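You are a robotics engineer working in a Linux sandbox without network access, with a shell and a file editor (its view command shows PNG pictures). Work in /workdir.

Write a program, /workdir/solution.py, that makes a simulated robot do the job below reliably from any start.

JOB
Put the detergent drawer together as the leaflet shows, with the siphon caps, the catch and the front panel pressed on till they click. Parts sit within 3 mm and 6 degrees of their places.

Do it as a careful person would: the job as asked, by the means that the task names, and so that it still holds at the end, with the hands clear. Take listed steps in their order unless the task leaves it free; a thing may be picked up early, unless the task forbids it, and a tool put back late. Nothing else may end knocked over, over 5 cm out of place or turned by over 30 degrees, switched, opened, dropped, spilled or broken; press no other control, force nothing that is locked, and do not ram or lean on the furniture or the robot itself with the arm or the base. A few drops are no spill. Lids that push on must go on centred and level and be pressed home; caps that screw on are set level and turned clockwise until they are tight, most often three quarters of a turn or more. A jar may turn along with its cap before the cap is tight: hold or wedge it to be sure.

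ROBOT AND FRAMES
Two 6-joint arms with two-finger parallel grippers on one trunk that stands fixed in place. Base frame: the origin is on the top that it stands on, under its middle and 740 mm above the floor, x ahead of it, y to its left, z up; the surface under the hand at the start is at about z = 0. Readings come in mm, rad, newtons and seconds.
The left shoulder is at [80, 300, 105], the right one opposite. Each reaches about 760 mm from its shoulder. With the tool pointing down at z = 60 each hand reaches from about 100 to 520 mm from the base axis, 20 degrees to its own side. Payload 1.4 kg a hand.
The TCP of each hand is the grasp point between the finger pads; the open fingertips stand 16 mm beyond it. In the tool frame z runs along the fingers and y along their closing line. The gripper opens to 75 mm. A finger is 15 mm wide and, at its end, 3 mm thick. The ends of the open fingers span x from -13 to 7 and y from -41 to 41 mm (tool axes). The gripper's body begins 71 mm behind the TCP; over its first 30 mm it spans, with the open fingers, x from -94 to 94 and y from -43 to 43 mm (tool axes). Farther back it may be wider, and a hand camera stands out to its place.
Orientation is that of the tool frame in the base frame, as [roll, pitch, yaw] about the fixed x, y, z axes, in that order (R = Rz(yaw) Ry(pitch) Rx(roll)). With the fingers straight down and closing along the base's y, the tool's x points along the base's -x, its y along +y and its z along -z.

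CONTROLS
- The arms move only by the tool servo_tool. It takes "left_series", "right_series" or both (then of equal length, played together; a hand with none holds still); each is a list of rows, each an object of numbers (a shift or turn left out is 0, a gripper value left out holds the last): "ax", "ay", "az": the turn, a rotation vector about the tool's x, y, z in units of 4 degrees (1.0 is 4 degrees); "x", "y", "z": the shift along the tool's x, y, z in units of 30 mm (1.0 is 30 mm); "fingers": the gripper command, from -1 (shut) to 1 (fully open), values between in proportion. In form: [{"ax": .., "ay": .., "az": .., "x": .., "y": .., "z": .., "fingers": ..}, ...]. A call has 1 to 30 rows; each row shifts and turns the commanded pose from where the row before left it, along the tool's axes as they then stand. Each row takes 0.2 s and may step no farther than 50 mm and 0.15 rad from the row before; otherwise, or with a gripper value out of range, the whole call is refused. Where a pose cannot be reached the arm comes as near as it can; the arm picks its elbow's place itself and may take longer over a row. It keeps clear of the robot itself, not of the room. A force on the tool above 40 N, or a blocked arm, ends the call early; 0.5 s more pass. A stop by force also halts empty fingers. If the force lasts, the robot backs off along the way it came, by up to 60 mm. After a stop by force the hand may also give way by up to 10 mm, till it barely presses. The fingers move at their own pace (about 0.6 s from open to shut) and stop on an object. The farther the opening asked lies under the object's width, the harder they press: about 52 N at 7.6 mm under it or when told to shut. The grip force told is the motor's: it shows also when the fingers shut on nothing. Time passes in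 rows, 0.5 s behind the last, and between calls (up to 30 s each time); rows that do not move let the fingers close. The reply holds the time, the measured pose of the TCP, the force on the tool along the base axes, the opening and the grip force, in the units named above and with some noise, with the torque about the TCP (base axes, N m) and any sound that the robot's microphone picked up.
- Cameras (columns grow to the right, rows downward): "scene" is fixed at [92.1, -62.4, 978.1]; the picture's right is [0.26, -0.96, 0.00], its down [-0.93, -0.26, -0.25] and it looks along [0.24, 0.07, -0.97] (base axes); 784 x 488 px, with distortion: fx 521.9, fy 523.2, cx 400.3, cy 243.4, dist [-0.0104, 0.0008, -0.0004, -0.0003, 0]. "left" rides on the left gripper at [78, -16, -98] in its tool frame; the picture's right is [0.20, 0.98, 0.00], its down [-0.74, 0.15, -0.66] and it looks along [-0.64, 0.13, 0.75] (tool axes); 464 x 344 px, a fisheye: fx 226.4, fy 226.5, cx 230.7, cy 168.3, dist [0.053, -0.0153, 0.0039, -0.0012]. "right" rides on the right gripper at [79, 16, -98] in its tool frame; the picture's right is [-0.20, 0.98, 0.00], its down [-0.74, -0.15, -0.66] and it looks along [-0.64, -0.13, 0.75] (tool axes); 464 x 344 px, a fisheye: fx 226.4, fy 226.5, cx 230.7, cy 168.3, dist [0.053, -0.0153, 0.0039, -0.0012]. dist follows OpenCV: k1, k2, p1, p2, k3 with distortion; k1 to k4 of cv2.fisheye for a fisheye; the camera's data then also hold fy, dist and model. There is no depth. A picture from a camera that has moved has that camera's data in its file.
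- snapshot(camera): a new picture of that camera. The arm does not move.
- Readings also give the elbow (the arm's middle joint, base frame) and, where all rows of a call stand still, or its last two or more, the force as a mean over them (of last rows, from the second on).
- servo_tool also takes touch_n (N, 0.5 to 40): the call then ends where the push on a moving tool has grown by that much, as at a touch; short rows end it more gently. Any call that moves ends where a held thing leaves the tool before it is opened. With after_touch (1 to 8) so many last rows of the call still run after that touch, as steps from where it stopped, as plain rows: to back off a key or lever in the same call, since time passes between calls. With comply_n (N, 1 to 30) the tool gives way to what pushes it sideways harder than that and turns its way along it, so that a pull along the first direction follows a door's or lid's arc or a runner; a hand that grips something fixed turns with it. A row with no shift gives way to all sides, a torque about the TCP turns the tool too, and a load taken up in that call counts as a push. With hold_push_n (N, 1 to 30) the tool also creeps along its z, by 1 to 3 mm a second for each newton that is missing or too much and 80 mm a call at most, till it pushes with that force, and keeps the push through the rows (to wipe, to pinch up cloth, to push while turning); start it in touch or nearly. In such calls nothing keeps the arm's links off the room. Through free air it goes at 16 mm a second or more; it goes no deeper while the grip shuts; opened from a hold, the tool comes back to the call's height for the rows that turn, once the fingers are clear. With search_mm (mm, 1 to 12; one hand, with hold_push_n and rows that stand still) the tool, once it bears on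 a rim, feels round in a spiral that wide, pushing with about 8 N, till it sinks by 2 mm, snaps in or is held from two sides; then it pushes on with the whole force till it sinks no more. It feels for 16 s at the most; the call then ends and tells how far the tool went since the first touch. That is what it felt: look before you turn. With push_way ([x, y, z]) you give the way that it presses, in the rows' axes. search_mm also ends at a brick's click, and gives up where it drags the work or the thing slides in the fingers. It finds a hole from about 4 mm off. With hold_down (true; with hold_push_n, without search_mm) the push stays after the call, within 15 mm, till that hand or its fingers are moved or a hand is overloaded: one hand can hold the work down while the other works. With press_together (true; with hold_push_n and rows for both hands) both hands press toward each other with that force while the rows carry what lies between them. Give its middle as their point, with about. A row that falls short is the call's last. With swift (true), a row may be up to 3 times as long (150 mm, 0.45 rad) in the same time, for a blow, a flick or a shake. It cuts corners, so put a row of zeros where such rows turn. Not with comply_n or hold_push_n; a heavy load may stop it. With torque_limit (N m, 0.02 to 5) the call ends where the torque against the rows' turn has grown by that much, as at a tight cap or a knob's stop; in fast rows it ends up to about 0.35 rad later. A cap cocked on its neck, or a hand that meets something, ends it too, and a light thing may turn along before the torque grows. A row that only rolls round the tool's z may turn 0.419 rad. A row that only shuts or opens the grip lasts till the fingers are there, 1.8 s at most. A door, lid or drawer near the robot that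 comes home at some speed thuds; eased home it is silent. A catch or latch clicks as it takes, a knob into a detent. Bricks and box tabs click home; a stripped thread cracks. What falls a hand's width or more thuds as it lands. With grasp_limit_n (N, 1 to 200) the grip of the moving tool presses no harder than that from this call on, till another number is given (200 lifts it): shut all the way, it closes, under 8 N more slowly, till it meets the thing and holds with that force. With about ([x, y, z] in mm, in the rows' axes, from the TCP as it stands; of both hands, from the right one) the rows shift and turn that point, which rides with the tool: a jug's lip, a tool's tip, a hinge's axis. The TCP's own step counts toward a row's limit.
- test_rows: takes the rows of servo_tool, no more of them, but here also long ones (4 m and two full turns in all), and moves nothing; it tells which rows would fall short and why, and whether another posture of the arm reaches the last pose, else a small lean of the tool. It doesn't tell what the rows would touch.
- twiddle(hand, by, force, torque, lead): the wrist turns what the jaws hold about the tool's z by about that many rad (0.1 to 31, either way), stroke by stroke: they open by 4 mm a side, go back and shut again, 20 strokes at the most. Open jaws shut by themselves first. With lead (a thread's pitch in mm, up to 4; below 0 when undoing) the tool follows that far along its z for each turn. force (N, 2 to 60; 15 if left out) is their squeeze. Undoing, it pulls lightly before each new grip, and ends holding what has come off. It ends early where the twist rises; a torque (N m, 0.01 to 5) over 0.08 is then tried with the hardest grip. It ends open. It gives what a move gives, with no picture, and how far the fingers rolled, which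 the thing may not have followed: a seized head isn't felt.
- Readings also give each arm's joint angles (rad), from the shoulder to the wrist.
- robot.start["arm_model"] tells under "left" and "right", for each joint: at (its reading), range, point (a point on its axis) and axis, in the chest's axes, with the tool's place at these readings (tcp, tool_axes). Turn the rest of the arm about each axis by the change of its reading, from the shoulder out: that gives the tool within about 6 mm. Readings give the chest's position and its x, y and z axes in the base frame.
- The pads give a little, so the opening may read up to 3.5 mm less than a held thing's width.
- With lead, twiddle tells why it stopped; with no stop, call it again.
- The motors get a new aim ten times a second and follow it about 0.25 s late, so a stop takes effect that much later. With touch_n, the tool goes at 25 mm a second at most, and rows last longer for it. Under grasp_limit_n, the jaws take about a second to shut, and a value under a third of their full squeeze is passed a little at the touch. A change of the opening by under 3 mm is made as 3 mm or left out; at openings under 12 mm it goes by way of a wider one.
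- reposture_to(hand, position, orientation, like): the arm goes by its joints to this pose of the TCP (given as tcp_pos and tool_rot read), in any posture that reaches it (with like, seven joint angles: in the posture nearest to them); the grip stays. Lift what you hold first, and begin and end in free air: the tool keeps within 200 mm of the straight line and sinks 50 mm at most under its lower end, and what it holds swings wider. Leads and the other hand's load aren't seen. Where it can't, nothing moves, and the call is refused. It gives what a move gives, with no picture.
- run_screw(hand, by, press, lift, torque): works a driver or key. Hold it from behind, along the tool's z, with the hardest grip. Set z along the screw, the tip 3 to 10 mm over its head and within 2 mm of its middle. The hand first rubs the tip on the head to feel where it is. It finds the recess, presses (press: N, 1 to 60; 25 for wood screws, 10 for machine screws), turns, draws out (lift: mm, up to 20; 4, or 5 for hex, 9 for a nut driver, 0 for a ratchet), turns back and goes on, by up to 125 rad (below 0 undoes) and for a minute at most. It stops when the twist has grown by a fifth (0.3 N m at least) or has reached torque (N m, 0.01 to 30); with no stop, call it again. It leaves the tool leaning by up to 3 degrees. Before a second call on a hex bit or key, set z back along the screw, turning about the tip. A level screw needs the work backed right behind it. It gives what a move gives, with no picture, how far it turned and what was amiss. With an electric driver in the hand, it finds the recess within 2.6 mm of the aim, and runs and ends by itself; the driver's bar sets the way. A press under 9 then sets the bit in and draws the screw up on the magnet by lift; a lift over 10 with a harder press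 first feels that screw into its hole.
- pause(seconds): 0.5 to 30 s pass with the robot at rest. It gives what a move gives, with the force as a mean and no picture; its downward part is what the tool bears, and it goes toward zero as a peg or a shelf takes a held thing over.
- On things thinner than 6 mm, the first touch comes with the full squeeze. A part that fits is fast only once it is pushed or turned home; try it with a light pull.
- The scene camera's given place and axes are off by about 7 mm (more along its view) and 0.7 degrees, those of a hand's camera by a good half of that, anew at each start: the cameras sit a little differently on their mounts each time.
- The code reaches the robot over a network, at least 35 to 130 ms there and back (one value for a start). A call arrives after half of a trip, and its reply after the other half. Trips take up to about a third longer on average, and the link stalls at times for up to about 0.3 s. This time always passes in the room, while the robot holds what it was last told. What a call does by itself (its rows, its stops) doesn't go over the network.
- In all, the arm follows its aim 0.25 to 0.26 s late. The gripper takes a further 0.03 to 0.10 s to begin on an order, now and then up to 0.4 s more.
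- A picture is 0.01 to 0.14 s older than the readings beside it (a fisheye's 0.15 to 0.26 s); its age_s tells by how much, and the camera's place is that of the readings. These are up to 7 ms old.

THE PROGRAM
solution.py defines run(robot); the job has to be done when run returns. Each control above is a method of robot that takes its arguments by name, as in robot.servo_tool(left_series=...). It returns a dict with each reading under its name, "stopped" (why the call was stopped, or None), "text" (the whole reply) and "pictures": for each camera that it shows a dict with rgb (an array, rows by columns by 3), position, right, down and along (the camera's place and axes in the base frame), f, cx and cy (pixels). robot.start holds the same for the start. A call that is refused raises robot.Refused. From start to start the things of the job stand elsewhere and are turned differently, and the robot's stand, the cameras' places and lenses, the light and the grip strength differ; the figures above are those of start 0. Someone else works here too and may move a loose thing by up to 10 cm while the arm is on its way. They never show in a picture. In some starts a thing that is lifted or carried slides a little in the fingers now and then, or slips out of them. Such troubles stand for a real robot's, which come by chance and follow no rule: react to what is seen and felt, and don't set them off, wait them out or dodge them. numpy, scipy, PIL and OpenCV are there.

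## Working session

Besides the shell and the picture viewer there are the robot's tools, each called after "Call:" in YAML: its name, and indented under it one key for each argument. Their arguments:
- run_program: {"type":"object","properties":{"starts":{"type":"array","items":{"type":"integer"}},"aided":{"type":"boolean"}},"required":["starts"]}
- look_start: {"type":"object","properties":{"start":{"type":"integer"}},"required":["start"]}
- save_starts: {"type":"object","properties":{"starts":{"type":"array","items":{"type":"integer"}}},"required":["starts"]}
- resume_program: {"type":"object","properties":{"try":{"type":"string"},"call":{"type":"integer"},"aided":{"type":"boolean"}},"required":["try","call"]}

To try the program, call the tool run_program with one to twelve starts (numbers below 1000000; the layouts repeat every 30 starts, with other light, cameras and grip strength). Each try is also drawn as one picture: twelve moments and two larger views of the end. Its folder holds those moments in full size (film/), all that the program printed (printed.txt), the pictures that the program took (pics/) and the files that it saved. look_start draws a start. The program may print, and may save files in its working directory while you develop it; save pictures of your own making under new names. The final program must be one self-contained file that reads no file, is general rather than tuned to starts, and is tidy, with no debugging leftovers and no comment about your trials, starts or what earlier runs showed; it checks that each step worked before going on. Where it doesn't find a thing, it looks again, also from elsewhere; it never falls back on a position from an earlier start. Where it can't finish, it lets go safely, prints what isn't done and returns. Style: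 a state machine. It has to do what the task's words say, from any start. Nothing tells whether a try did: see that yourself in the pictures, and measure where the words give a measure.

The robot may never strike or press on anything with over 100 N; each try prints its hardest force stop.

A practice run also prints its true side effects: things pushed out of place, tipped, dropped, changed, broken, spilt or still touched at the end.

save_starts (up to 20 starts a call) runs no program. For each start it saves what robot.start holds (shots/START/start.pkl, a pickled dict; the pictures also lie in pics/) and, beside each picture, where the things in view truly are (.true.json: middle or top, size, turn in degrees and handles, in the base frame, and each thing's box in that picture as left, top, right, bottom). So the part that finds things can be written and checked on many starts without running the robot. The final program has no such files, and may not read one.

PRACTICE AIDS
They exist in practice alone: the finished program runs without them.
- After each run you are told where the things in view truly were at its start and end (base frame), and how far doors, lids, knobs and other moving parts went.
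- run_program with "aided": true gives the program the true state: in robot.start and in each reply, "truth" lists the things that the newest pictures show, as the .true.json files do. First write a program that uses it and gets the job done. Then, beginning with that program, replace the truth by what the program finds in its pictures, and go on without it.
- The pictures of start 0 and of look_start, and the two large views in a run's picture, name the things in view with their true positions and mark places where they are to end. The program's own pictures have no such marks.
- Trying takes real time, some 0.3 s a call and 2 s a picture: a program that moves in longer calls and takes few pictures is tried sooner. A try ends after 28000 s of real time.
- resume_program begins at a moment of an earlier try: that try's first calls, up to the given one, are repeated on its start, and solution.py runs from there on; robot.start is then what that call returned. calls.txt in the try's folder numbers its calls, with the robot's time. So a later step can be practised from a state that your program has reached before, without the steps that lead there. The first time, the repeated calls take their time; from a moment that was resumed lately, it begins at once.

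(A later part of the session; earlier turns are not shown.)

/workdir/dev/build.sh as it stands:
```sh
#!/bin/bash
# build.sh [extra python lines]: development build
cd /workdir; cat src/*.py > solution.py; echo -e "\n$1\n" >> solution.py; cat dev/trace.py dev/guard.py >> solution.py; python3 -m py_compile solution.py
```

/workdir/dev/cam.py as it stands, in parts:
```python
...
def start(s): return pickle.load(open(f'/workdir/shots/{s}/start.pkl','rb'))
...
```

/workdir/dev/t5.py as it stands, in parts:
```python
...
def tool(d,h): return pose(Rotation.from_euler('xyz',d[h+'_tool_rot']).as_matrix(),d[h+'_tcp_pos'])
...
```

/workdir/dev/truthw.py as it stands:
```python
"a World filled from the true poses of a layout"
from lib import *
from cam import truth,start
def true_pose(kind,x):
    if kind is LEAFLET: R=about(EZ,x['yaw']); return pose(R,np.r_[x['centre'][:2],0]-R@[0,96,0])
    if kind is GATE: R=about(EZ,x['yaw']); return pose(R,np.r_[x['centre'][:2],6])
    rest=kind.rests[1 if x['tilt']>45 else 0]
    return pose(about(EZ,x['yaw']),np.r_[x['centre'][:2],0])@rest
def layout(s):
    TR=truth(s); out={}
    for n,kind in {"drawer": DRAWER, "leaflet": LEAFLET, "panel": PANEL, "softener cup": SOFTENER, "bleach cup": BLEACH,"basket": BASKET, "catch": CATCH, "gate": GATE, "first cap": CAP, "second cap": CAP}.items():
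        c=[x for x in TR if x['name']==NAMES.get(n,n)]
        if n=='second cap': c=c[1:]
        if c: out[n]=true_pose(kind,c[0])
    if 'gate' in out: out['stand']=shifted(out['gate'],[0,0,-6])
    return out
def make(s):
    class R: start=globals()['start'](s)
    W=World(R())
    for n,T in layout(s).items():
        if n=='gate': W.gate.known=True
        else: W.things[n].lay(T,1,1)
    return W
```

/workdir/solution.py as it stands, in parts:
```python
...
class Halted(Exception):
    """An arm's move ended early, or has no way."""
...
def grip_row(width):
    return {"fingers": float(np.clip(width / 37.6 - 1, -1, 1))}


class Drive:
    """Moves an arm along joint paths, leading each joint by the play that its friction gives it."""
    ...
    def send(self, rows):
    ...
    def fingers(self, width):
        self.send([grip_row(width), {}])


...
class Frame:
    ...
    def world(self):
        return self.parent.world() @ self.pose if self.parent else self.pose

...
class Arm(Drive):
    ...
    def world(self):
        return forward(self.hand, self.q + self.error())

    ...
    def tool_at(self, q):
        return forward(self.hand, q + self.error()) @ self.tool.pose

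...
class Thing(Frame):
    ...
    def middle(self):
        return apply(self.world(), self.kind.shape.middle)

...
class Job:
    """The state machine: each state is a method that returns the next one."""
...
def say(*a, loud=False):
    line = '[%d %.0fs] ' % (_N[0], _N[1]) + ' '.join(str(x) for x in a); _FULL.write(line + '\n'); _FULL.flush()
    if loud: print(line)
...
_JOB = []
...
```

```bash
cd /workdir; sed -n 331,620p src/h_job.py; cat dev/trace.py dev/guard.py
```

```text
        """Comes down with a finger on either side of the part."""
        world, arm, part, goal = self.world, self.arm, self.part, self.tool_at_part
        width = self.opening(goal())
        if width is None:
            self.shun(goal())
            return self.plan
        self.descend(shifted(goal(), (self.take.stroke + 6) * EZ), width)
        for tolerance in (2.5, 2.5, 4):
            if not (self.come_down(goal, self.take.stroke - 2, [part], 1.6) and part.oriented):
                return self.back_off
            self.sink(goal(), 0.3, 5)
            world.look(arm, [part])
            if 1.2 < self.height_over(goal()) < 6:
                arm.creep(arm.joints_for(shifted(arm.tool.world(), -self.height_over(goal()) * EZ)))
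            if abs(self.height_over(goal())) < tolerance and self.beside(goal()) < tolerance:
                return self.grip
            part.unsettle(1, 2)
            self.sink(goal(), self.take.stroke, 8)
        self.shun(goal())
        return self.back_off

    def grip(self):
        """Shuts the fingers on the part and lifts it."""
        arm, width = self.arm, self.arm.width
        arm.fingers(max(self.width - 8, 0))
        if self.holds() and arm.width < self.width + 3:
            self.world.pinch(self.part, arm, self.grasp)
            self.rise(arm)
            return self.carry
        arm.fingers(width)
        self.shun(self.tool_at_part())
        self.part.unsettle(3, 5)
        return self.back_off

    def back_off(self):
        """Draws the empty hand up and looks at the part anew."""
        self.rise(self.arm)
        self.world.look(self.arm, [self.part])
        return self.plan

    def carry(self):
        """Takes the part over its place, and sees whether it can still be left there."""
        world, arm, part = self.world, self.arm, self.part
        world.look(arm, [part])
        if self.holds() and self.can_leave() and self.go_over(self.tool_at_place(), round(arm.width)):
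            before = self.tool_at_place()
            part.unsettle(0.5, 1)
            world.look(arm, self.around(self.place()[:3, 3]))
            if self.final and not world.seen(world.drawer) and not world.seen(self.host):
                world.look(None, [])
            free = self.final or Room(world).gap(apply(self.place(), part.kind.surface), 7) > -1
            if self.holds() and free and self.can_leave():
                if np.linalg.norm(self.tool_at_place()[:3, 3] - before[:3, 3]) > 15:
                    return self.carry
                return self.watch if self.final else self.set_down
        return self.put_away if self.holds() else self.lose

    def put_away(self):
        """Gives up the place that was planned for the part in the hand, and finds it one on the table."""
        self.shun(self.tool_at_place())
        self.plans, self.final = self.plans + 1, False
        stations = (plan_set_down(self.world, self.arm, self.part, grasp, self.width, self.rng) for grasp in (inv(self.part.pose), self.grasp))
        station = next(filter(None, stations), None)
        if station is None or self.plans > 2 * MOST_PLANS:
            return self.lower_here
        self.leave = station
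        return self.carry

    def lower_here(self):
        """Lowers the part onto whatever is below it."""
        arm = self.arm
        gap = Room(self.world).gap(apply(arm.tool.world(), np.vstack([self.world.load(arm), tip_points(OPEN)])), 2)
        self.sink(shifted(arm.tool.world(), -gap * EZ), 0, 5)
        return self.release

    def set_down(self):
        """Stands or lays the part on the table."""
        self.descend(shifted(self.tool_at_place(), 20 * EZ), round(self.arm.width))
        self.come_down(self.tool_at_place, 9, [self.part], 3)
        if not self.holds():
            return self.lose
        self.sink(self.tool_at_place(), -2, 2.5)
        return self.release

    def watch(self):
        """Comes down near the seat, and has the other hand's camera watch from the side."""
        world, arm, part = self.world, self.arm, self.part
        self.descend(shifted(self.tool_at_place(), (self.step.entry + 16) * EZ), round(arm.width))
        own = unit((part.middle() - arm.camera.world()[:3, 3]) * [1, 1, 0])
        points = apply(shifted(part.world(), -12 * EZ), part.kind.surface)
        self.helper = self.view([arm.other], points, (200, 330), lambda rays: 2 * (rays @ own) ** 2 + 2 * (rays[:, 2] + 0.6) ** 2)
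        if self.helper:
            world.look(self.helper, [part, self.host])
        return self.hook if part.kind is PANEL else self.enter

    def enter(self):
        """Lines the part up and tries its seat lightly; each time a little farther off the aim."""
        aside = about(EZ, 137.5 * self.taps)[:, 0] * 0.55 * np.sqrt(max(self.taps - 1, 0))

        def goal():
            return shifted(self.tool_at_place(), aside)

        if not self.come_down(goal, self.step.entry + HOVER, [self.part, self.host], 0.9, self.helper):
            return self.start_over
        if self.sink(goal(), self.step.inside - 8, 2.5) < self.step.inside - 2.2:
            return self.lower
        self.taps += 1
        self.world.drawer.unsettle(0.5, 0.3)
        self.part.unsettle(0.3, 0.7)
        return self.enter if self.taps < MOST_TAPS else self.start_over

    def hook(self):
        """Hooks the panel over one end of the drawer's plate, levels it over the other end, and draws the drawer back."""
        world, arm, drawer, rooms = self.world, self.arm, self.world.drawer, {}
        self.taps += 3
        self.berth = drawer.world() if self.berth is None else self.berth
        for self.side in (1, -1):
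            low = self.tool_hooking(*HOOKING[1])
            corner = apply(low @ self.part.pose, grid([85 * self.side], (-20, 10), [0]))
            rooms[self.side] = min(self.room_at(low), Room(world, drawer).gap(corner, 7), 10) + self.rng.random()
        self.side = max(rooms, key=rooms.get)
        self.glide(arm.tool.world(), shifted(self.tool_hooking(*HOOKING[0]), 10 * EZ), 8)
        if not self.come_down(lambda: self.tool_hooking(*HOOKING[0]), 0, [self.part], 1.5, self.helper):
            return self.start_over
        way = [self.tool_hooking(*point) for point in HOOKING]
        for start, end in zip(way, way[1:]):
            self.glide(start, end, 2.5)
            if self.height_over(way[1]) > 9:
                return self.start_over
        hooked = self.height_over(way[-1]) < 6
        if hooked:
            if self.room_at(self.berth @ inv(drawer.pose) @ self.tool_at_place()) > 0:
                drawer.pose = self.berth
            self.glide(way[-1], self.tool_hooking(0, 0, 18, 0, 0), 3)
        else:
            drawer.pose = drawer.pose @ nudge([-7 * self.side, 9, 0, 0, 0, 0])
        drawer.unsettle(4, 2)
        world.look(arm, [self.part])
        return self.lower if hooked else self.start_over

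    def start_over(self):
        """Lifts the part clear of its seat for another try."""
        if not self.holds():
            return self.lose
        self.taps += 1
        self.world.drawer.unsettle(2, 1)
        self.part.unsettle(1, 2)
        self.rise(self.arm)
        return self.carry if self.taps < MOST_TAPS else self.put_away

    def lower(self):
        """Slides the part down its seat."""
        tool = self.arm.tool.world()
        height = self.sink(shifted(tool, -self.height_over(self.tool_at_place()) * EZ), self.spare or -3, 3)
        if not self.holds() or height > self.spare + min(12, self.step.entry / 3):
            self.taps += 2
            return self.start_over
        return self.press if self.step.clicks else self.release

    def press(self):
        """Presses the part home, no harder than the grip holds."""
        self.bear_down(PAD, PRESS_IN_GRIP)
        return self.release

    def release(self):
        """Lets go and draws the hand up."""
        world, arm, part = self.world, self.arm, self.part
        arm.relax()
        if self.final:
            world.drawer.unsettle(1.5, 0.7)
            world.look(arm, [part])
            self.drop_into_seat()
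        else:
            part.lay(levelled(part.kind, part.world(), nearest_rest(part.kind, part.world(), part.kind.rests)), 3, 4)
        tool, place = arm.tool.world(), part.world()
        arm.fingers(self.opening(tool) or self.width + 8)
        if not self.final and catches(part.kind, inv(place) @ tool, arm.width, place[2, :3], 2):
            self.glide(tool, tool @ pose(None, -12 * EZ), 4)
        self.rise(arm)
        world.drawer.unsettle(0.5, 0.3)
        world.look(arm, [part])
        return self.check if self.final else self.plan

    def check(self):
        """Sees whether the part sits where it belongs; what has clicked does."""
        world, part, camera = self.world, self.part, self.helper
        if self.arm.clicked and self.step.clicks:
            return self.accept
        rays_used = np.zeros((1, 3))
        for _ in range(3):
            camera = camera or self.view(world.arms, apply(part.world(), part.kind.surface), (170, 280),
                                         lambda rays: (rays @ rays_used.T > 0.85).sum(1) + 3 * np.abs(rays[:, 2] + 0.6))
            world.look(camera, [part])
            rays_used, camera = np.vstack([rays_used, unit(part.middle() - world.camera.world()[:3, 3])]), None
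            beside, above, turned = self.misfit()
            lined_up = part.look > 0 and beside < 3.5 and turned < 5.5
            if lined_up and abs(above) < 2.5 and world.belief.cov[part.rows, part.rows][2, 2] < 1.2:
                break
        if not part.look:
            return self.lose
        if lined_up and (2.5 < above < 14 or self.step.clicks and above < 14) and self.pushes < MOST_PUSHES:
            return self.push
        if not lined_up or above > 2.5:
            return self.plan
        if self.step.clicks:
            print("no click was heard from the", part.name)
        return self.accept

    def push(self):
        """Pushes on the part's top with shut fingers."""
        world, part = self.world, self.part
        self.pushes += 1
        plan = plan_push(world, part)
        if plan is None:
            return self.check
        self.arm, self.grasp, tip = plan
        self.arm.clicked, self.helper, goal = False, None, self.tool_at_part
        if self.go_over(goal(), 0):
            self.descend(shifted(goal(), 16 * EZ), 0)
            if self.come_down(goal, 7, [part], 1.5):
                self.sink(goal(), -2, 2.5)
                self.bear_down(tip, PRESS_WITH_TIPS if self.step.clicks else PRESS_LIGHTLY)
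                self.arm.relax()
                self.drop_into_seat()
            self.rise(self.arm)
            world.drawer.unsettle(0.5, 0.3)
        return self.check

    def accept(self):
        """The step is done."""
        self.part.put(self.host, self.seat, spread([0.7, 0.7, 0.3], [0.4, 0.4, 1]))
        self.part.fitted = True
        self.steps.pop(0)
        return self.next_step

    def lose(self):
        """The part has left the fingers, or isn't where it was left."""
        part = self.part
        over_seat = part.held() and self.final and self.misfit()[0] < 5 and self.misfit()[1] < self.step.entry
        if over_seat:
            self.drop_into_seat()
        else:
            part.move_to(None)
            part.known = False
        self.rise(self.arm)
        return self.check if over_seat else self.search

    def recover(self):
        """After a halt: gets clear, with the part unless it is in place, and avoids that posture from now on."""
        arm, part = self.halted, self.part
        arm.shunned.append((arm.q, 3))
        if part and part.parent is arm.tool:
            placing = self.interrupted in (self.lower, self.press, self.release, self.set_down, self.lower_here)
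            if self.holds() and placing and (arm.clicked or self.height_over(self.tool_at_place()) < 6):
                return self.release
            self.taps += 2
            return self.start_over
        if arm.squeeze > 10 and arm.width > 1.5:
            arm.fingers(arm.width + 8)
        self.rise(arm)
        if not part or not self.steps:
            return self.search if self.steps else self.finish
        if part.held():
            return self.start_over
        return self.check if part.parent is self.host and self.interrupted not in (self.reach, self.straddle, self.grip) else self.inspect

    def abandon(self):
        """After too many halts: leaves the remaining steps, and has the part in the hand put away."""
        self.undone += [step.part for step in self.steps[1:]]
        del self.steps[1:]
        self.plans, self.taps, self.pushes = max(self.plans, MOST_PLANS), MOST_TAPS, MOST_PUSHES
        return self.recover

    def finish(self):
        for arm in self.world.arms:
            self.park(arm)


def run(robot):
    Job(robot).run()


# ---- development only: tracing
import pickle as _pk, time as _tm, os as _os
_os.makedirs('ov', exist_ok=True)
_LOG = open('log.pkl', 'wb'); _FULL = open('trace.txt', 'w'); _N = [0, 0.0, _tm.process_time()]
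np.set_printoptions(linewidth=200, suppress=True, precision=2)
def say(*a, loud=False):
    line = '[%d %.0fs] ' % (_N[0], _N[1]) + ' '.join(str(x) for x in a); _FULL.write(line + '\n'); _FULL.flush()
    if loud: print(line)
def six(v): return np.r_[v[:3], v[3:] / DEG].round(2)
class _Logged:
    def __init__(s, robot): s._r = robot; s.start, s.Refused = robot.start, robot.Refused; _pk.dump(('start', {}, robot.start), _LOG)
    def __getattr__(s, name):
        def call(**k):
            r = getattr(s._r, name)(**k); _N[0] += 1; _N[1] = r.get('time_s', _N[1]); _pk.dump((name, k, r), _LOG); _LOG.flush()
            if name == 'snapshot': _truth[:] = r.get('truth', [])
            else:
                extra = [l for l in r['text'].splitlines() if not l.startswith(('time_s', 'left', 'right', 'chest'))]
                h = k.get('hand') or ('left' if 'left_series' in k else 'right')
                say('   ', name[:5], h[0], len(k.get(h + '_series', [])), 'rows', r[h + '_tcp_pos'], 'F', r[h + '_contact_force'], 'w', r[h + '_gripper_width'], r[h + '_finger_force'], r['stopped'] or '', *extra)
            return r
        return call
def _overlay(W, z=2):
    v = W.view; im = cv2.resize(v.rgb[:, :, ::-1], None, fx=z, fy=z, interpolation=cv2.INTER_CUBIC); back = inv(W.camera.world())
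    for t in W.known():
        if W.seen(t) or t in _tried:
            try: o = Outline(v, t.kind.shape, t.kind.colour, back @ t.world(), t.world()[2, :3], [(a, back @ b, c) for a, b, c in W.screens(t, t.world())])
            except Exception: continue
            for u in o.uv: cv2.circle(im, tuple(int(a) for a in ((u + .5) * z - .5) * 16), 10, (0, 255, 0) if W.seen(t) else (0, 0, 255), -1, cv2.LINE_AA, 4)
    im = im[::-1, ::-1].copy() if v.fisheye else im
    cv2.putText(im, '%d' % _N[0], (5, 25), 0, 0.9, (0, 255, 255), 2); return im
_tried, _notes, _truth, _DONE = [], [], [], []
def _wrap(cls, name, after):
    inner = getattr(cls, name)
    def outer(self, *a, **k):
        r = inner(self, *a, **k); after(self, r, *a, **k); return r
    outer.__name__ = name; setattr(cls, name, outer)
_NAMES = {'drawer':'detergent drawer','leaflet':'detergent drawer leaflet','panel':'drawer front panel','basket':'tablet basket','catch':'release catch','gate':'liquid gate','first cap':'siphon cap','second cap':'siphon cap'}
def _versus(t):
    c = [x for x in _truth if x['name'] == _NAMES.get(t.name, t.name)]
    if not c or t.kind is LEAFLET: return ''
    m = t.middle(); x = min(c, key=lambda x: np.linalg.norm(m - x['centre'])); T = t.world()
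    return '%s(%.0f %.0f %.0f t%.0f/%.0f y%.0f/%.0f)' % (t.name.split()[0], *(m - x['centre']), np.arccos(np.clip(T[2, 2], -1, 1)) / DEG, x['tilt'], np.arctan2(T[1, 0], T[0, 0]) / DEG, x['yaw'])
def _dump(W):
    names = {id(t): n for n, t in W.things.items()}; names.update({id(a.tool): a.hand for a in W.arms})
    return dict(guise=(W.guise.pose, names.get(id(W.guise.parent))), cov=W.belief.cov.copy(), overhead=W.overhead.pose, arms=[(a.q, a.errors.copy(), a.width, a.tool.pose, a.camera.pose) for a in W.arms],
                things={n: ({k: v for k, v in vars(t).items() if k not in ('belief', 'parent', 'kind')}, names.get(id(t.parent))) for n, t in W.things.items()}, looks=W.looks)
_look0 = World.look
def _look1(W, arm=None, only=None):
    _pk.dump(('belief', dict(arm=arm and arm.hand, only=only and [t.name for t in only], n=_N[0] + 1), _dump(W)), _LOG); return _look0(W, arm, only)
World.look = _look1
def _looked(W, r, arm=None, only=None):
    say('  look', arm.hand if arm else 'scene', ' '.join(_notes), ' '.join('%s:MISS(%.2f)' % (t.name, t.score) for t in set(_tried) if not W.seen(t)), '| unknown:', *[t.name for t in W.things.values() if not t.known])
    if _truth: say('    vs truth', *[_versus(t) for t in W.things.values() if W.seen(t) or t in _tried])
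    if OVERLAYS and hasattr(W, "view") and W.looks: cv2.imwrite('ov/%04d.jpg' % _N[0], _overlay(W))
    del _tried[:], _notes[:]
OVERLAYS = globals().get('OVERLAYS', False)
_wrap(World, 'look', _looked)
_wrap(World, 'follow', lambda W, r, t: r or _tried.append(t))
_wrap(World, 'fuse', lambda W, r, s, f, c, sh, su: _notes.append('%s:%.2f/%.0f%%/x%.0f%s' % (getattr(f.parent if f is W.guise else f, 'name', 'fingers').split()[0], s.score, 100 * s.seen, W.surprise, '' if r else '!REJ')))
def _off(J, r, goal):
    T = J.arm.tool.world(); pt = apply(J.part.pose, [0, 0, 0]) if J.part.held() else PAD
    sl = J.part.within(J.host)[1] if J.part.held() else J.arm.tool.within(J.part)[1]
    say('  off %.2f' % r, (apply(T, pt) - apply(goal, pt)).round(2), (turn_of(T[:3, :3] @ goal[:3, :3].T) / DEG).round(2), 'sd', six(np.sqrt(np.diag(sl @ J.world.belief.cov @ sl.T))), 'lead', (J.arm.lead * 1000).round(), 'inhand', six(offset(J.part.pose @ J.grasp)) if J.part.held() else '')
_wrap(Job, 'beside', _off)
def _seat(J): return ('vs seat', six(offset(inv(J.place()) @ J.part.world()))) if J.part.held() else ()
_wrap(Job, 'sink', lambda J, r, g, h, p: say('  sink to %.1f got %.1f' % (h, r)))
_wrap(Job, 'glide', lambda J, r, a, b, p: say('  glide short by', (apply(b, PAD) - apply(J.arm.tool.world(), PAD)).round(1), *_seat(J)))
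_rib0 = ribbing
def ribbing(view, T):
    r = _rib0(view, T); say('  ribbing %.2f' % r); return r
_wrap(Job, 'travel', lambda J, r, arm, *a: r or say('  NO ROUTE', arm.hand, loud=True))
_KINDS = {n: v for n, v in list(globals().items()) if isinstance(v, Kind)}
class _Saver(_pk.Pickler):
    def persistent_id(s, o):
        if isinstance(o, _Logged): return 'robot'
        if isinstance(o, View) or getattr(o, '__name__', '') == '<lambda>': return 'none'
        if isinstance(o, Kind): return next(n for n, v in _KINDS.items() if v is o)
        if isinstance(o, Step): return 'step:' + o.part
        if isinstance(o, type) and globals().get(o.__name__) is o: return o.__name__
class _Loader(_pk.Unpickler):
    def persistent_load(s, n): return s.robot if n == 'robot' else None if n == 'none' else next(x for x in _ALL if x.part == n[5:]) if n.startswith('step:') else globals()[n]
def load_job(path, robot):
    l = _Loader(open(path, 'rb')); l.robot = robot; return l.load()
_ALL = globals().get('_ALL', STEPS)
_os.makedirs('jobs', exist_ok=True)
def _state(name):
    inner = getattr(Job, name)
    def outer(J):
        _Saver(open('jobs/%d_%s.pkl' % (_N[0], name), 'wb')).dump(J)
        say(name, J.part.name if J.part else '', 'cpu %.0f' % (_tm.process_time() - _N[2]), loud=name in ('recover', 'inspect', 'give_up', 'finish', 'lose', 'put_away', 'lower_here', 'push', 'abandon', 'sweep') or name == 'search' and J.part)
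        try: r = inner(J)
        except Exception as e:
            if not isinstance(e, Halted): import traceback; say('BUG', traceback.format_exc(), loud=True)
            raise
        if name == 'plan' and r.__name__ == 'reach':
            tl = lambda st: '%+d' % round(np.degrees(np.arccos(-(st.place @ st.grasp)[2, 2])) * np.sign((st.place @ st.grasp)[2, 0] + 1e-9))
            say('plan', J.part.name, J.arm.hand, 'w', J.take.width, 'pad', apply(J.take.grasp, PAD).round(), tl(J.take), tl(J.leave), J.part.middle().round(), 'final' if J.final else J.leave.place[:3, 3].round())
        if name == 'watch' and not J.helper: say('  nohelper')
        if name == 'accept': _DONE.append('%s:%d/%d' % (J.part.name.split()[0], J.plans, J.taps))
        if name == 'check': say('checked', J.part.name, 'taps', J.taps, six(offset(inv(J.seat) @ J.part.pose)), 'sd', six(np.sqrt(np.diag(J.world.belief.cov)[J.part.rows])), 'click' * J.arm.clicked, r.__name__, loud=r.__name__ in ('plan', 'lose'))
        return r
    outer.__name__ = name; setattr(Job, name, outer)
for _n, _f in list(vars(Job).items()):
    if callable(_f) and _f.__code__.co_argcount == 1 and _n not in ('run', 'holds', 'place', 'tool_at_place', 'tool_at_part', 'can_leave', 'misfit', 'drop_into_seat') and _f.__name__ == _n and _f.__code__.co_name != 'outer' and _f.__code__.co_firstlineno >= Job.survey.__code__.co_firstlineno * (Job.survey.__code__.co_name != 'outer'): _state(_n)
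_plain_run = run
_JOB = []
_wrap(Job, '__init__', lambda J, r, robot: _JOB.append(J))
def run(robot):
    try: _run(robot)
    finally: say('plans/taps', *_DONE, loud=True)
    _JOB[0].world.look()
def _run(robot):
    if 'RESUME' not in globals(): return _plain_run(_Logged(robot))
    folder, n, state = RESUME; _N[0] = n
    J = load_job('/workdir/runs/%s/jobs/%d_%s.pkl' % (folder, n, state), _Logged(robot))
    _JOB.append(J); J.survey = globals().get('resumed', lambda J: lambda: getattr(J, state))(J); J.run()


# ---- development only: watchdog
import faulthandler as _fh, time as _time, sys as _sys
_inner_run = run
class _Guarded:
    def __init__(s, robot, limit):
        s._r, s._end = robot, _time.time() + limit
        s.start, s.Refused = robot.start, robot.Refused
    def __getattr__(s, name):
        def call(**k):
            if _time.time() > s._end: raise SystemExit('watchdog: whole run too long')
            _fh.dump_traceback_later(400, exit=True, file=_sys.__stderr__)
            r = getattr(s._r, name)(**k)
            _fh.dump_traceback_later(150, exit=True, file=_sys.__stderr__)
            return r
        return call
def run(robot):
    _fh.dump_traceback_later(150, exit=True, file=_sys.__stderr__)
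    try: _inner_run(_Guarded(robot, globals().get('LIMIT', 600)))
    finally: _fh.cancel_dump_traceback_later()
```

```bash
cd /workdir; dev/build.sh "LIMIT=5400\nOVERLAYS=True"; cd dev; cat smoke.py | head -80; (timeout 500 python3 smoke.py 0 > /tmp/smoke0.txt 2>&1 &) ; timeout 500 python3 smoke.py 0 push > /tmp/smoke1.txt 2>&1; sleep 5; tail -15 /tmp/smoke0.txt; echo ------; tail -15 /tmp/smoke1.txt
```

```text
"runs the built solution.py (with tracing) on the kinematic stand-in"
import os,sys,shutil
shutil.rmtree('/tmp/smoke',ignore_errors=True); os.makedirs('/tmp/smoke'); sys.path[:0]=['/workdir','/workdir/dev']
import fake, numpy as np
os.chdir('/tmp/smoke')
import solution as S
n=int(sys.argv[1]); f=fake.Fake(n)
def look(W,arm=None,only=None):
    W.looks+=1; W.camera=arm.camera if arm else W.overhead
    for t in W.known():
        if isinstance(t.parent,S.Thing): W.belief.cov[t.rows,t.rows]*=0.1
    for t in W.known(): t.look=W.looks
S.World.look=look; S.ribbing=fake.ribbing
class P:
    def __get__(s,o,t): return sys._getframe(1) and next((fr.f_code.co_name.replace('push','press') for fr in frames() if fr.f_code.co_name in(('press','push')[len(sys.argv)>2],'grip')),'')
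def frames():
    fr=sys._getframe()
    while fr: yield fr; fr=fr.f_back
fake.Fake.state=P()
init=S.Job.__init__
def new(J,robot):
    init(J,robot); f.job=J; W=J.world
    for name,T in fake.layout(n).items():
        if name=='gate': W.gate.known=True
        else: W.things[name].lay(T,1,1)
S.Job.__init__=new
S.OVERLAYS=False
S.run(f)
[42 0s]   NO ROUTE right
[193 0s] finish second cap cpu 20
[195 0s] plans/taps panel:3/3 catch:1/0 gate:1/0 basket:1/0 bleach:1/0 softener:1/0 first:1/0 second:2/0
------
[42 0s]   NO ROUTE right
[62 0s] push panel cpu 6
[92 0s] push catch cpu 8
[190 0s] push first cap cpu 15
[233 0s] push second cap cpu 21
[242 0s] finish second cap cpu 21
[244 0s] plans/taps panel:3/3 catch:1/0 gate:1/0 basket:1/0 bleach:1/0 softener:1/0 first:1/0 second:2/0
```

```bash
cd /workdir; grep -l "^\[.*\] lose" runs/*/trace.txt | head -30; for f in $(grep -l "^\[.*\] lose" runs/01[6-9]*/trace.txt); do echo $f; grep -B7 "^\[.*\] lose" $f | grep -v "vs truth\|look" | cut -c1-170 | tail -8; done 2>/dev/null | head -70
```

```text
runs/017_start121/trace.txt
runs/017_start128/trace.txt
runs/018_start133/trace.txt
runs/018_start134/trace.txt
runs/018_start142/trace.txt
runs/018_start143/trace.txt
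runs/019_start150/trace.txt
runs/017_start121/trace.txt
[325 511s]   sink to 0.3 got 0.5
[326 511s]   off 1.73 [-1.32 -1.03  0.53] [-0.07  0.17  0.14] sd [0.23 0.23 0.27 0.2  0.22 0.25] lead [ 3. -5. -2. -2.  5.  1.] inhand 
[327 513s]     servo l 2 rows [437.0, 149.1, 68.0] F [-0.3, 0.4, 4.6] w 49.0 52.7 
[328 516s]     servo l 11 rows [436.9, 149.6, 168.1] F [0.5, -0.6, 0.2] w 42.0 0.0 stopped in row 11 (left hand): the held thing left the tool; the commanded pose is now 
[328 516s] recover bleach cup cpu 64
[328 516s] lose bleach cup cpu 64
runs/017_start128/trace.txt
[20 60s]     servo l 4 rows [146.8, -42.6, 37.7] F [1.6, 0.7, 5.3] w 20.5 0.0 
[20 60s]   glide short by [ 1.3  1.1 -2.9]
[20 60s]   sink to -0.3 got 2.6
[20 60s]   off 1.91 [-1.35 -1.14  2.6 ] [-0.7   0.4  -0.22] sd [0.77 0.75 0.73 0.28 0.36 0.35] lead [  2. -10.  -3.  -2.  -3.  -3.] inhand 
[21 61s]     servo l 2 rows [147.0, -43.0, 37.3] F [-0.5, 1.8, 4.5] w 11.2 48.3 
[22 64s]     servo l 11 rows [148.9, -44.5, 134.9] F [-0.2, 0.2, 0.0] w 2.6 0.1 stopped in row 11 (left hand): the held thing left the tool; the commanded pose is now the
[22 64s] recover panel cpu 23
[22 64s] lose panel cpu 23
runs/018_start133/trace.txt
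[290 499s]   off 1.87 [ 1.08  1.18 -0.55] [-0.15  0.19  0.34] sd [0.32 0.23 0.44 0.21 0.22 0.25] lead [ -4.  -4. -15.  11.  -2.  -5.] inhand 
[290 499s] grip softener cup cpu 51
[291 501s]     servo r 2 rows [564.9, -284.1, 68.0] F [-1.8, -1.1, 3.4] w 49.0 56.2 
[292 503s]     servo r 13 rows [567.0, -284.0, 118.1] F [0.5, -0.5, 0.7] w 42.2 0.1 stopped in row 7 (right hand): the held thing left the tool; the commanded pose is now
[292 503s] recover softener cup cpu 51
[292 503s] start_over softener cup cpu 51
[292 503s] lose softener cup cpu 51
runs/018_start134/trace.txt
[149 274s]     servo r 17 rows [469.6, -40.3, 142.9] F [7.1, 1.9, 2.2] w 0.0 36.3 
[151 278s]     servo l 16 rows [511.5, 85.2, 179.1] F [-9.0, 4.2, -5.4] w 0.0 40.3 
[152 278s] checked catch taps 0 [0.   0.   2.82 0.   0.   0.  ] sd [1.5  1.5  4.32 2.   2.   2.  ]  lose
[152 278s] lose catch cpu 42
runs/018_start142/trace.txt
[21 59s]     servo l 14 rows [360.6, 271.4, 175.9] F [-0.8, 0.8, -4.5] w 18.4 60.1 
[21 59s] carry panel cpu 16
[23 63s]     servo l 13 rows [176.6, 101.6, 182.9] F [0.6, 1.4, 1.6] w 11.8 0.1 stopped in row 13 (left hand): the held thing left the tool; the commanded pose is now the
[23 63s] recover panel cpu 16
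[23 63s] start_over panel cpu 16
[23 63s] lose panel cpu 16
runs/018_start143/trace.txt
[21 51s]   off 0.72 [-0.57 -0.4   0.  ] [ 0.02  0.23 -0.06] sd [0.6  0.6  0.64 0.24 0.25 0.32] lead [ -1. -10.  -6.   4.  -4.  -3.] inhand 
[21 51s] grip panel cpu 17
[22 58s]     servo l 2 rows [308.1, 254.7, 71.8] F [-0.4, 1.8, 3.4] w 18.5 54.1 
[23 60s]     servo l 13 rows [308.1, 254.6, 124.3] F [-1.1, 0.1, -0.1] w 11.5 0.0 stopped in row 7 (left hand): the held thing left the tool; the commanded pose is now th
[23 60s] recover panel cpu 17
[23 60s] start_over panel cpu 17
[23 60s] lose panel cpu 17
runs/019_start150/trace.txt
[300 495s]   off 0.80 [-0.46 -0.57  0.57] [-0.11 -0.15  0.15] sd [1.39 1.39 1.25 0.29 0.34 0.35] lead [ -0. -17.  17. -11.   1.  -1.] inhand 
[300 495s] grip first cap cpu 44
[301 496s]     servo l 2 rows [329.8, -144.1, 26.4] F [-0.3, 1.1, 4.4] w 14.7 35.4 
[302 500s]     servo l 13 rows [330.4, -145.8, 122.4] F [-1.2, 2.5, -0.7] w 8.0 0.0 stopped in row 13 (left hand): the held thing left the tool; the commanded pose is now
[302 500s] recover first cap cpu 44
[302 500s] start_over first cap cpu 44
[302 500s] lose first cap cpu 44
```

```bash
cd /workdir/dev; (timeout 560 python3 fake.py 'range(0,15)' > /tmp/f1.txt 2>&1 &); timeout 560 python3 fake.py 'range(15,30)' > /tmp/f2.txt 2>&1; sleep 20; cat /tmp/f1.txt /tmp/f2.txt | cut -c1-160 | tail -50
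```

```text
0 rows 2044 calls 195 pics 113 sim 526 cpu 19
1 rows 2340 calls 226 pics 127 sim 604 cpu 21
2 rows 2588 calls 243 pics 136 sim 663 cpu 23
3 rows 2252 calls 218 pics 120 sim 581 cpu 18
4 rows 2470 calls 233 pics 129 sim 634 cpu 18
5 rows 1874 calls 180 pics 106 sim 483 cpu 10
6 rows 1930 calls 183 pics 106 sim 496 cpu 15
7 rows 2295 calls 220 pics 122 sim 591 cpu 15
8 rows 2054 calls 194 pics 106 sim 527 cpu 12
9 rows 1907 calls 183 pics 106 sim 491 cpu 9
10 rows 2045 calls 196 pics 115 sim 527 cpu 15
11 rows 1948 calls 182 pics 106 sim 499 cpu 10
12 rows 2417 calls 229 pics 129 sim 621 cpu 19
13 rows 2563 calls 244 pics 136 sim 659 cpu 26 noway:basket
15 rows 2325 calls 223 pics 122 sim 599 cpu 22
16 rows 2402 calls 231 pics 129 sim 619 cpu 19
17 rows 1880 calls 176 pics 99 sim 482 cpu 11
18 rows 1959 calls 185 pics 106 sim 503 cpu 9
19 rows 1997 calls 187 pics 106 sim 512 cpu 15
20 rows 1943 calls 184 pics 106 sim 499 cpu 11
21 rows 2224 calls 213 pics 121 sim 573 cpu 18
22 rows 2161 calls 201 pics 115 sim 553 cpu 15
23 rows 1780 calls 170 pics 99 sim 458 cpu 12
24 rows 1954 calls 186 pics 106 sim 502 cpu 13
25 rows 1949 calls 184 pics 107 sim 500 cpu 10
26 rows 2454 calls 232 pics 127 sim 630 cpu 23
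27 rows 2338 calls 225 pics 129 sim 603 cpu 17
28 rows 2068 calls 199 pics 113 sim 533 cpu 15
29 rows 2066 calls 189 pics 106 sim 527 cpu 11
```

```bash
cd /workdir/dev; tail -2 /tmp/f1.txt; cat fake.py | head -120; pgrep -af "fake.py|smoke.py"
```

```text
13 rows 2563 calls 244 pics 136 sim 659 cpu 26 noway:basket
14 rows 2105 calls 201 pics 115 sim 542 cpu 16
"kinematic stand-in with perfect sight, to test the logic on whole layouts"
from truthw import *
import re
class Fake:
    class Refused(Exception): pass
    def __init__(s,n):
        s.start=start(n); s.r=dict(s.start); s.rows=s.calls=s.pics=0
        s.T={h:pose(Rotation.from_euler('xyz',s.r[h+'_tool_rot']).as_matrix(),s.r[h+'_tcp_pos']) for h in HANDS}; s.q={h:inverse(h,s.T[h]) for h in HANDS}
    def put(s,h):
        T=forward(h,s.q[h]); s.r[h+'_tcp_pos']=T[:3,3].tolist(); s.r[h+'_tool_rot']=Rotation.from_matrix(T[:3,:3]).as_euler('xyz').tolist()
    def servo_tool(s,**k):
        s.r=dict(s.r,stopped=None,text='heard: snap' if s.state=='press' else ''); s.calls+=1
        for h in HANDS:
            for r in k.get(h+'_series',[]):
                v=np.array([r.get(a,0) for a in('x','y','z','ax','ay','az')])*np.r_[[30]*3,[4*DEG]*3]; assert np.linalg.norm(v[:3])<50 and np.linalg.norm(v[3:])<.15
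                s.T[h]=s.T[h]@nudge(v); s.rows+=1; a=inverse(h,s.T[h]); assert leeway(a)>-.01,a
                s.q[h]=np.clip(s.q[h],a+SAG-PLAY,a+SAG+PLAY)
                if 'fingers' in r:
                    w=(r['fingers']+1)*37.6; J=s.job
                    s.r[h+'_gripper_width']=max(w,J.take.width-1) if s.state=='grip' and J.arm.hand==h else w
            s.put(h)
        return s.r
def look(W,arm=None,only=None):
    W.looks+=1; W.robot.pics+=1; W.camera=arm.camera if arm else W.overhead
    for t in W.known():
        if isinstance(t.parent,Thing): W.belief.cov[t.rows,t.rows]*=0.1
    for t in W.known(): t.look=W.looks
World.look=look
import builtins
def ribbing(view,T):
    ribbing.n=getattr(ribbing,'n',-1)+1; return 2.0*(ribbing.n%4==0)
Job.find_ribs.__globals__['ribbing']=ribbing
def simulate(n,verbose=False):
    f=Fake(n); J=Job(f); f.job=J; W=J.world; L=layout(n)
    if 'leaflet' not in L: L['leaflet']=pose(about(EZ,-90),[560,-300,0])
    for name,T in L.items():
        if name=='gate': W.gate.known=True
        else: W.things[name].lay(T,1,1)
    state=J.survey; out=[]; t=time.time()
    for i in range(400):
        if not state: break
        f.state=state.__name__
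        if verbose: print(f.state,J.part and J.part.name,f.rows)
        if f.state in('inspect','search','recover','give_up','put_away','start_over','lose','lower_here','push') and J.part: out.append(f.state+':'+J.part.name)
        try: state=state()
        except Halted as e: out.append('HALT %s %s %s'%(f.state,J.part and J.part.name,e)); break
        if f.state=='reach' and state.__name__=='plan': out.append('noway:'+J.part.name)
        if f.state in('grip','straddle') and state.__name__ in('plan','back_off'): out.append('nogrip:'+J.part.name)
        if f.state=='watch' and not J.helper: out.append('nohelper:'+J.part.name)
    print(n,'rows',f.rows,'calls',f.calls,'pics',f.pics,'sim %.0f'%(f.rows*.2+f.calls*.6),'cpu %.0f'%(time.time()-t),*out,flush=True)
if __name__=='__main__':
    for n in eval(sys.argv[1]): simulate(n,len(sys.argv)>2)
```

```bash
cd /workdir; cat > dev/drops.py <<'EOF'
# ---- development only: deliberate drops, to practise the recovery
_DROPS = {}
_init0 = Job.__init__
def _init1(J, robot):
    _init0(J, robot)
    r = np.random.default_rng(int(robot.start['pictures']['scene']['rgb'].sum()))
    for n, p in DROP_CHANCE.items():
        if r.random() < p: _DROPS[n] = ('lift' if r.random() < 0.7 else 'carry', r.uniform(0.3, 1))
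    print('drops', _DROPS)
Job.__init__ = _init1
def _let_go(J, arm):
    how = _DROPS.pop(J.part.name); say('DROP', J.part.name, how[0], J.part.middle().round(), loud=True)
    arm.send([grip_row(min(J.width + 16, 75)), {}, {}, {}]); arm.fingers(max(J.width - 8, 0))
    raise Halted(arm, 'dropped on purpose')
_follow0 = Drive.follow
def _follow1(arm, path, width=None, still=3):
    J = _JOB[0] if _JOB else None
    if J and J.part and J.part.parent is arm.tool and J.part.name in _DROPS:
        how, share = _DROPS[J.part.name]
        far = np.linalg.norm((arm.tool_at(np.array(path[-1]))[:3, 3] - arm.tool.world()[:3, 3])[:2]) > 60
        if how == 'lift':
            _follow0(arm, path[:max(2, int(len(path) * share + 0.5))], width, 1); _let_go(J, arm)
        elif far:
            P = np.array([arm.q] + list(path)); d = np.r_[0, np.cumsum(np.linalg.norm(np.diff(P, axis=0), axis=1) + 1e-9)]
            s = d[-1] * (share - 0.15); k = np.searchsorted(d, s)
            _follow0(arm, list(P[1:k]) + [P[k - 1] + (P[k] - P[k - 1]) * (s - d[k - 1]) / (d[k] - d[k - 1])], width, 1); _let_go(J, arm)
    return _follow0(arm, path, width, still)
Drive.follow = _follow1
EOF
dev/build.sh "LIMIT=7000\nOVERLAYS=True\nDROP_CHANCE={'panel':0.3,'catch':0.4,'gate':0.7,'basket':0.4,'bleach cup':0.4,'softener cup':0.4,'first cap':0.3,'second cap':0.3}\n$(cat dev/drops.py)"; grep -n "DROP_CHANCE" solution.py | head; cd dev; timeout 300 python3 smoke.py 3 2>&1 | tail -20
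```

```text
2243:DROP_CHANCE={'panel':0.3,'catch':0.4,'gate':0.7,'basket':0.4,'bleach cup':0.4,'softener cup':0.4,'first cap':0.3,'second cap':0.3}
2250:    for n, p in DROP_CHANCE.items():
[132 0s] give_up gate cpu 18
[139 0s] DROP basket lift [531. 207.  65.]
halted: left arm: dropped on purpose
[141 0s] recover basket cpu 19
[179 0s] DROP softener cup carry [ 292. -113.  123.]
halted: right arm: dropped on purpose
[181 0s] recover softener cup cpu 23
[181 0s] lose softener cup cpu 23
[182 0s] search softener cup cpu 23
[189 0s] search softener cup cpu 25
[198 0s] search softener cup cpu 26
[206 0s] search softener cup cpu 27
[214 0s] search softener cup cpu 29
[222 0s] give_up softener cup cpu 30
[255 0s] give_up second cap cpu 37
[255 0s] finish second cap cpu 37
not done: gate
not done: softener cup
not done: second cap
[257 0s] plans/taps panel:3/3 catch:1/0 basket:1/3 bleach:1/0 first:2/0
```

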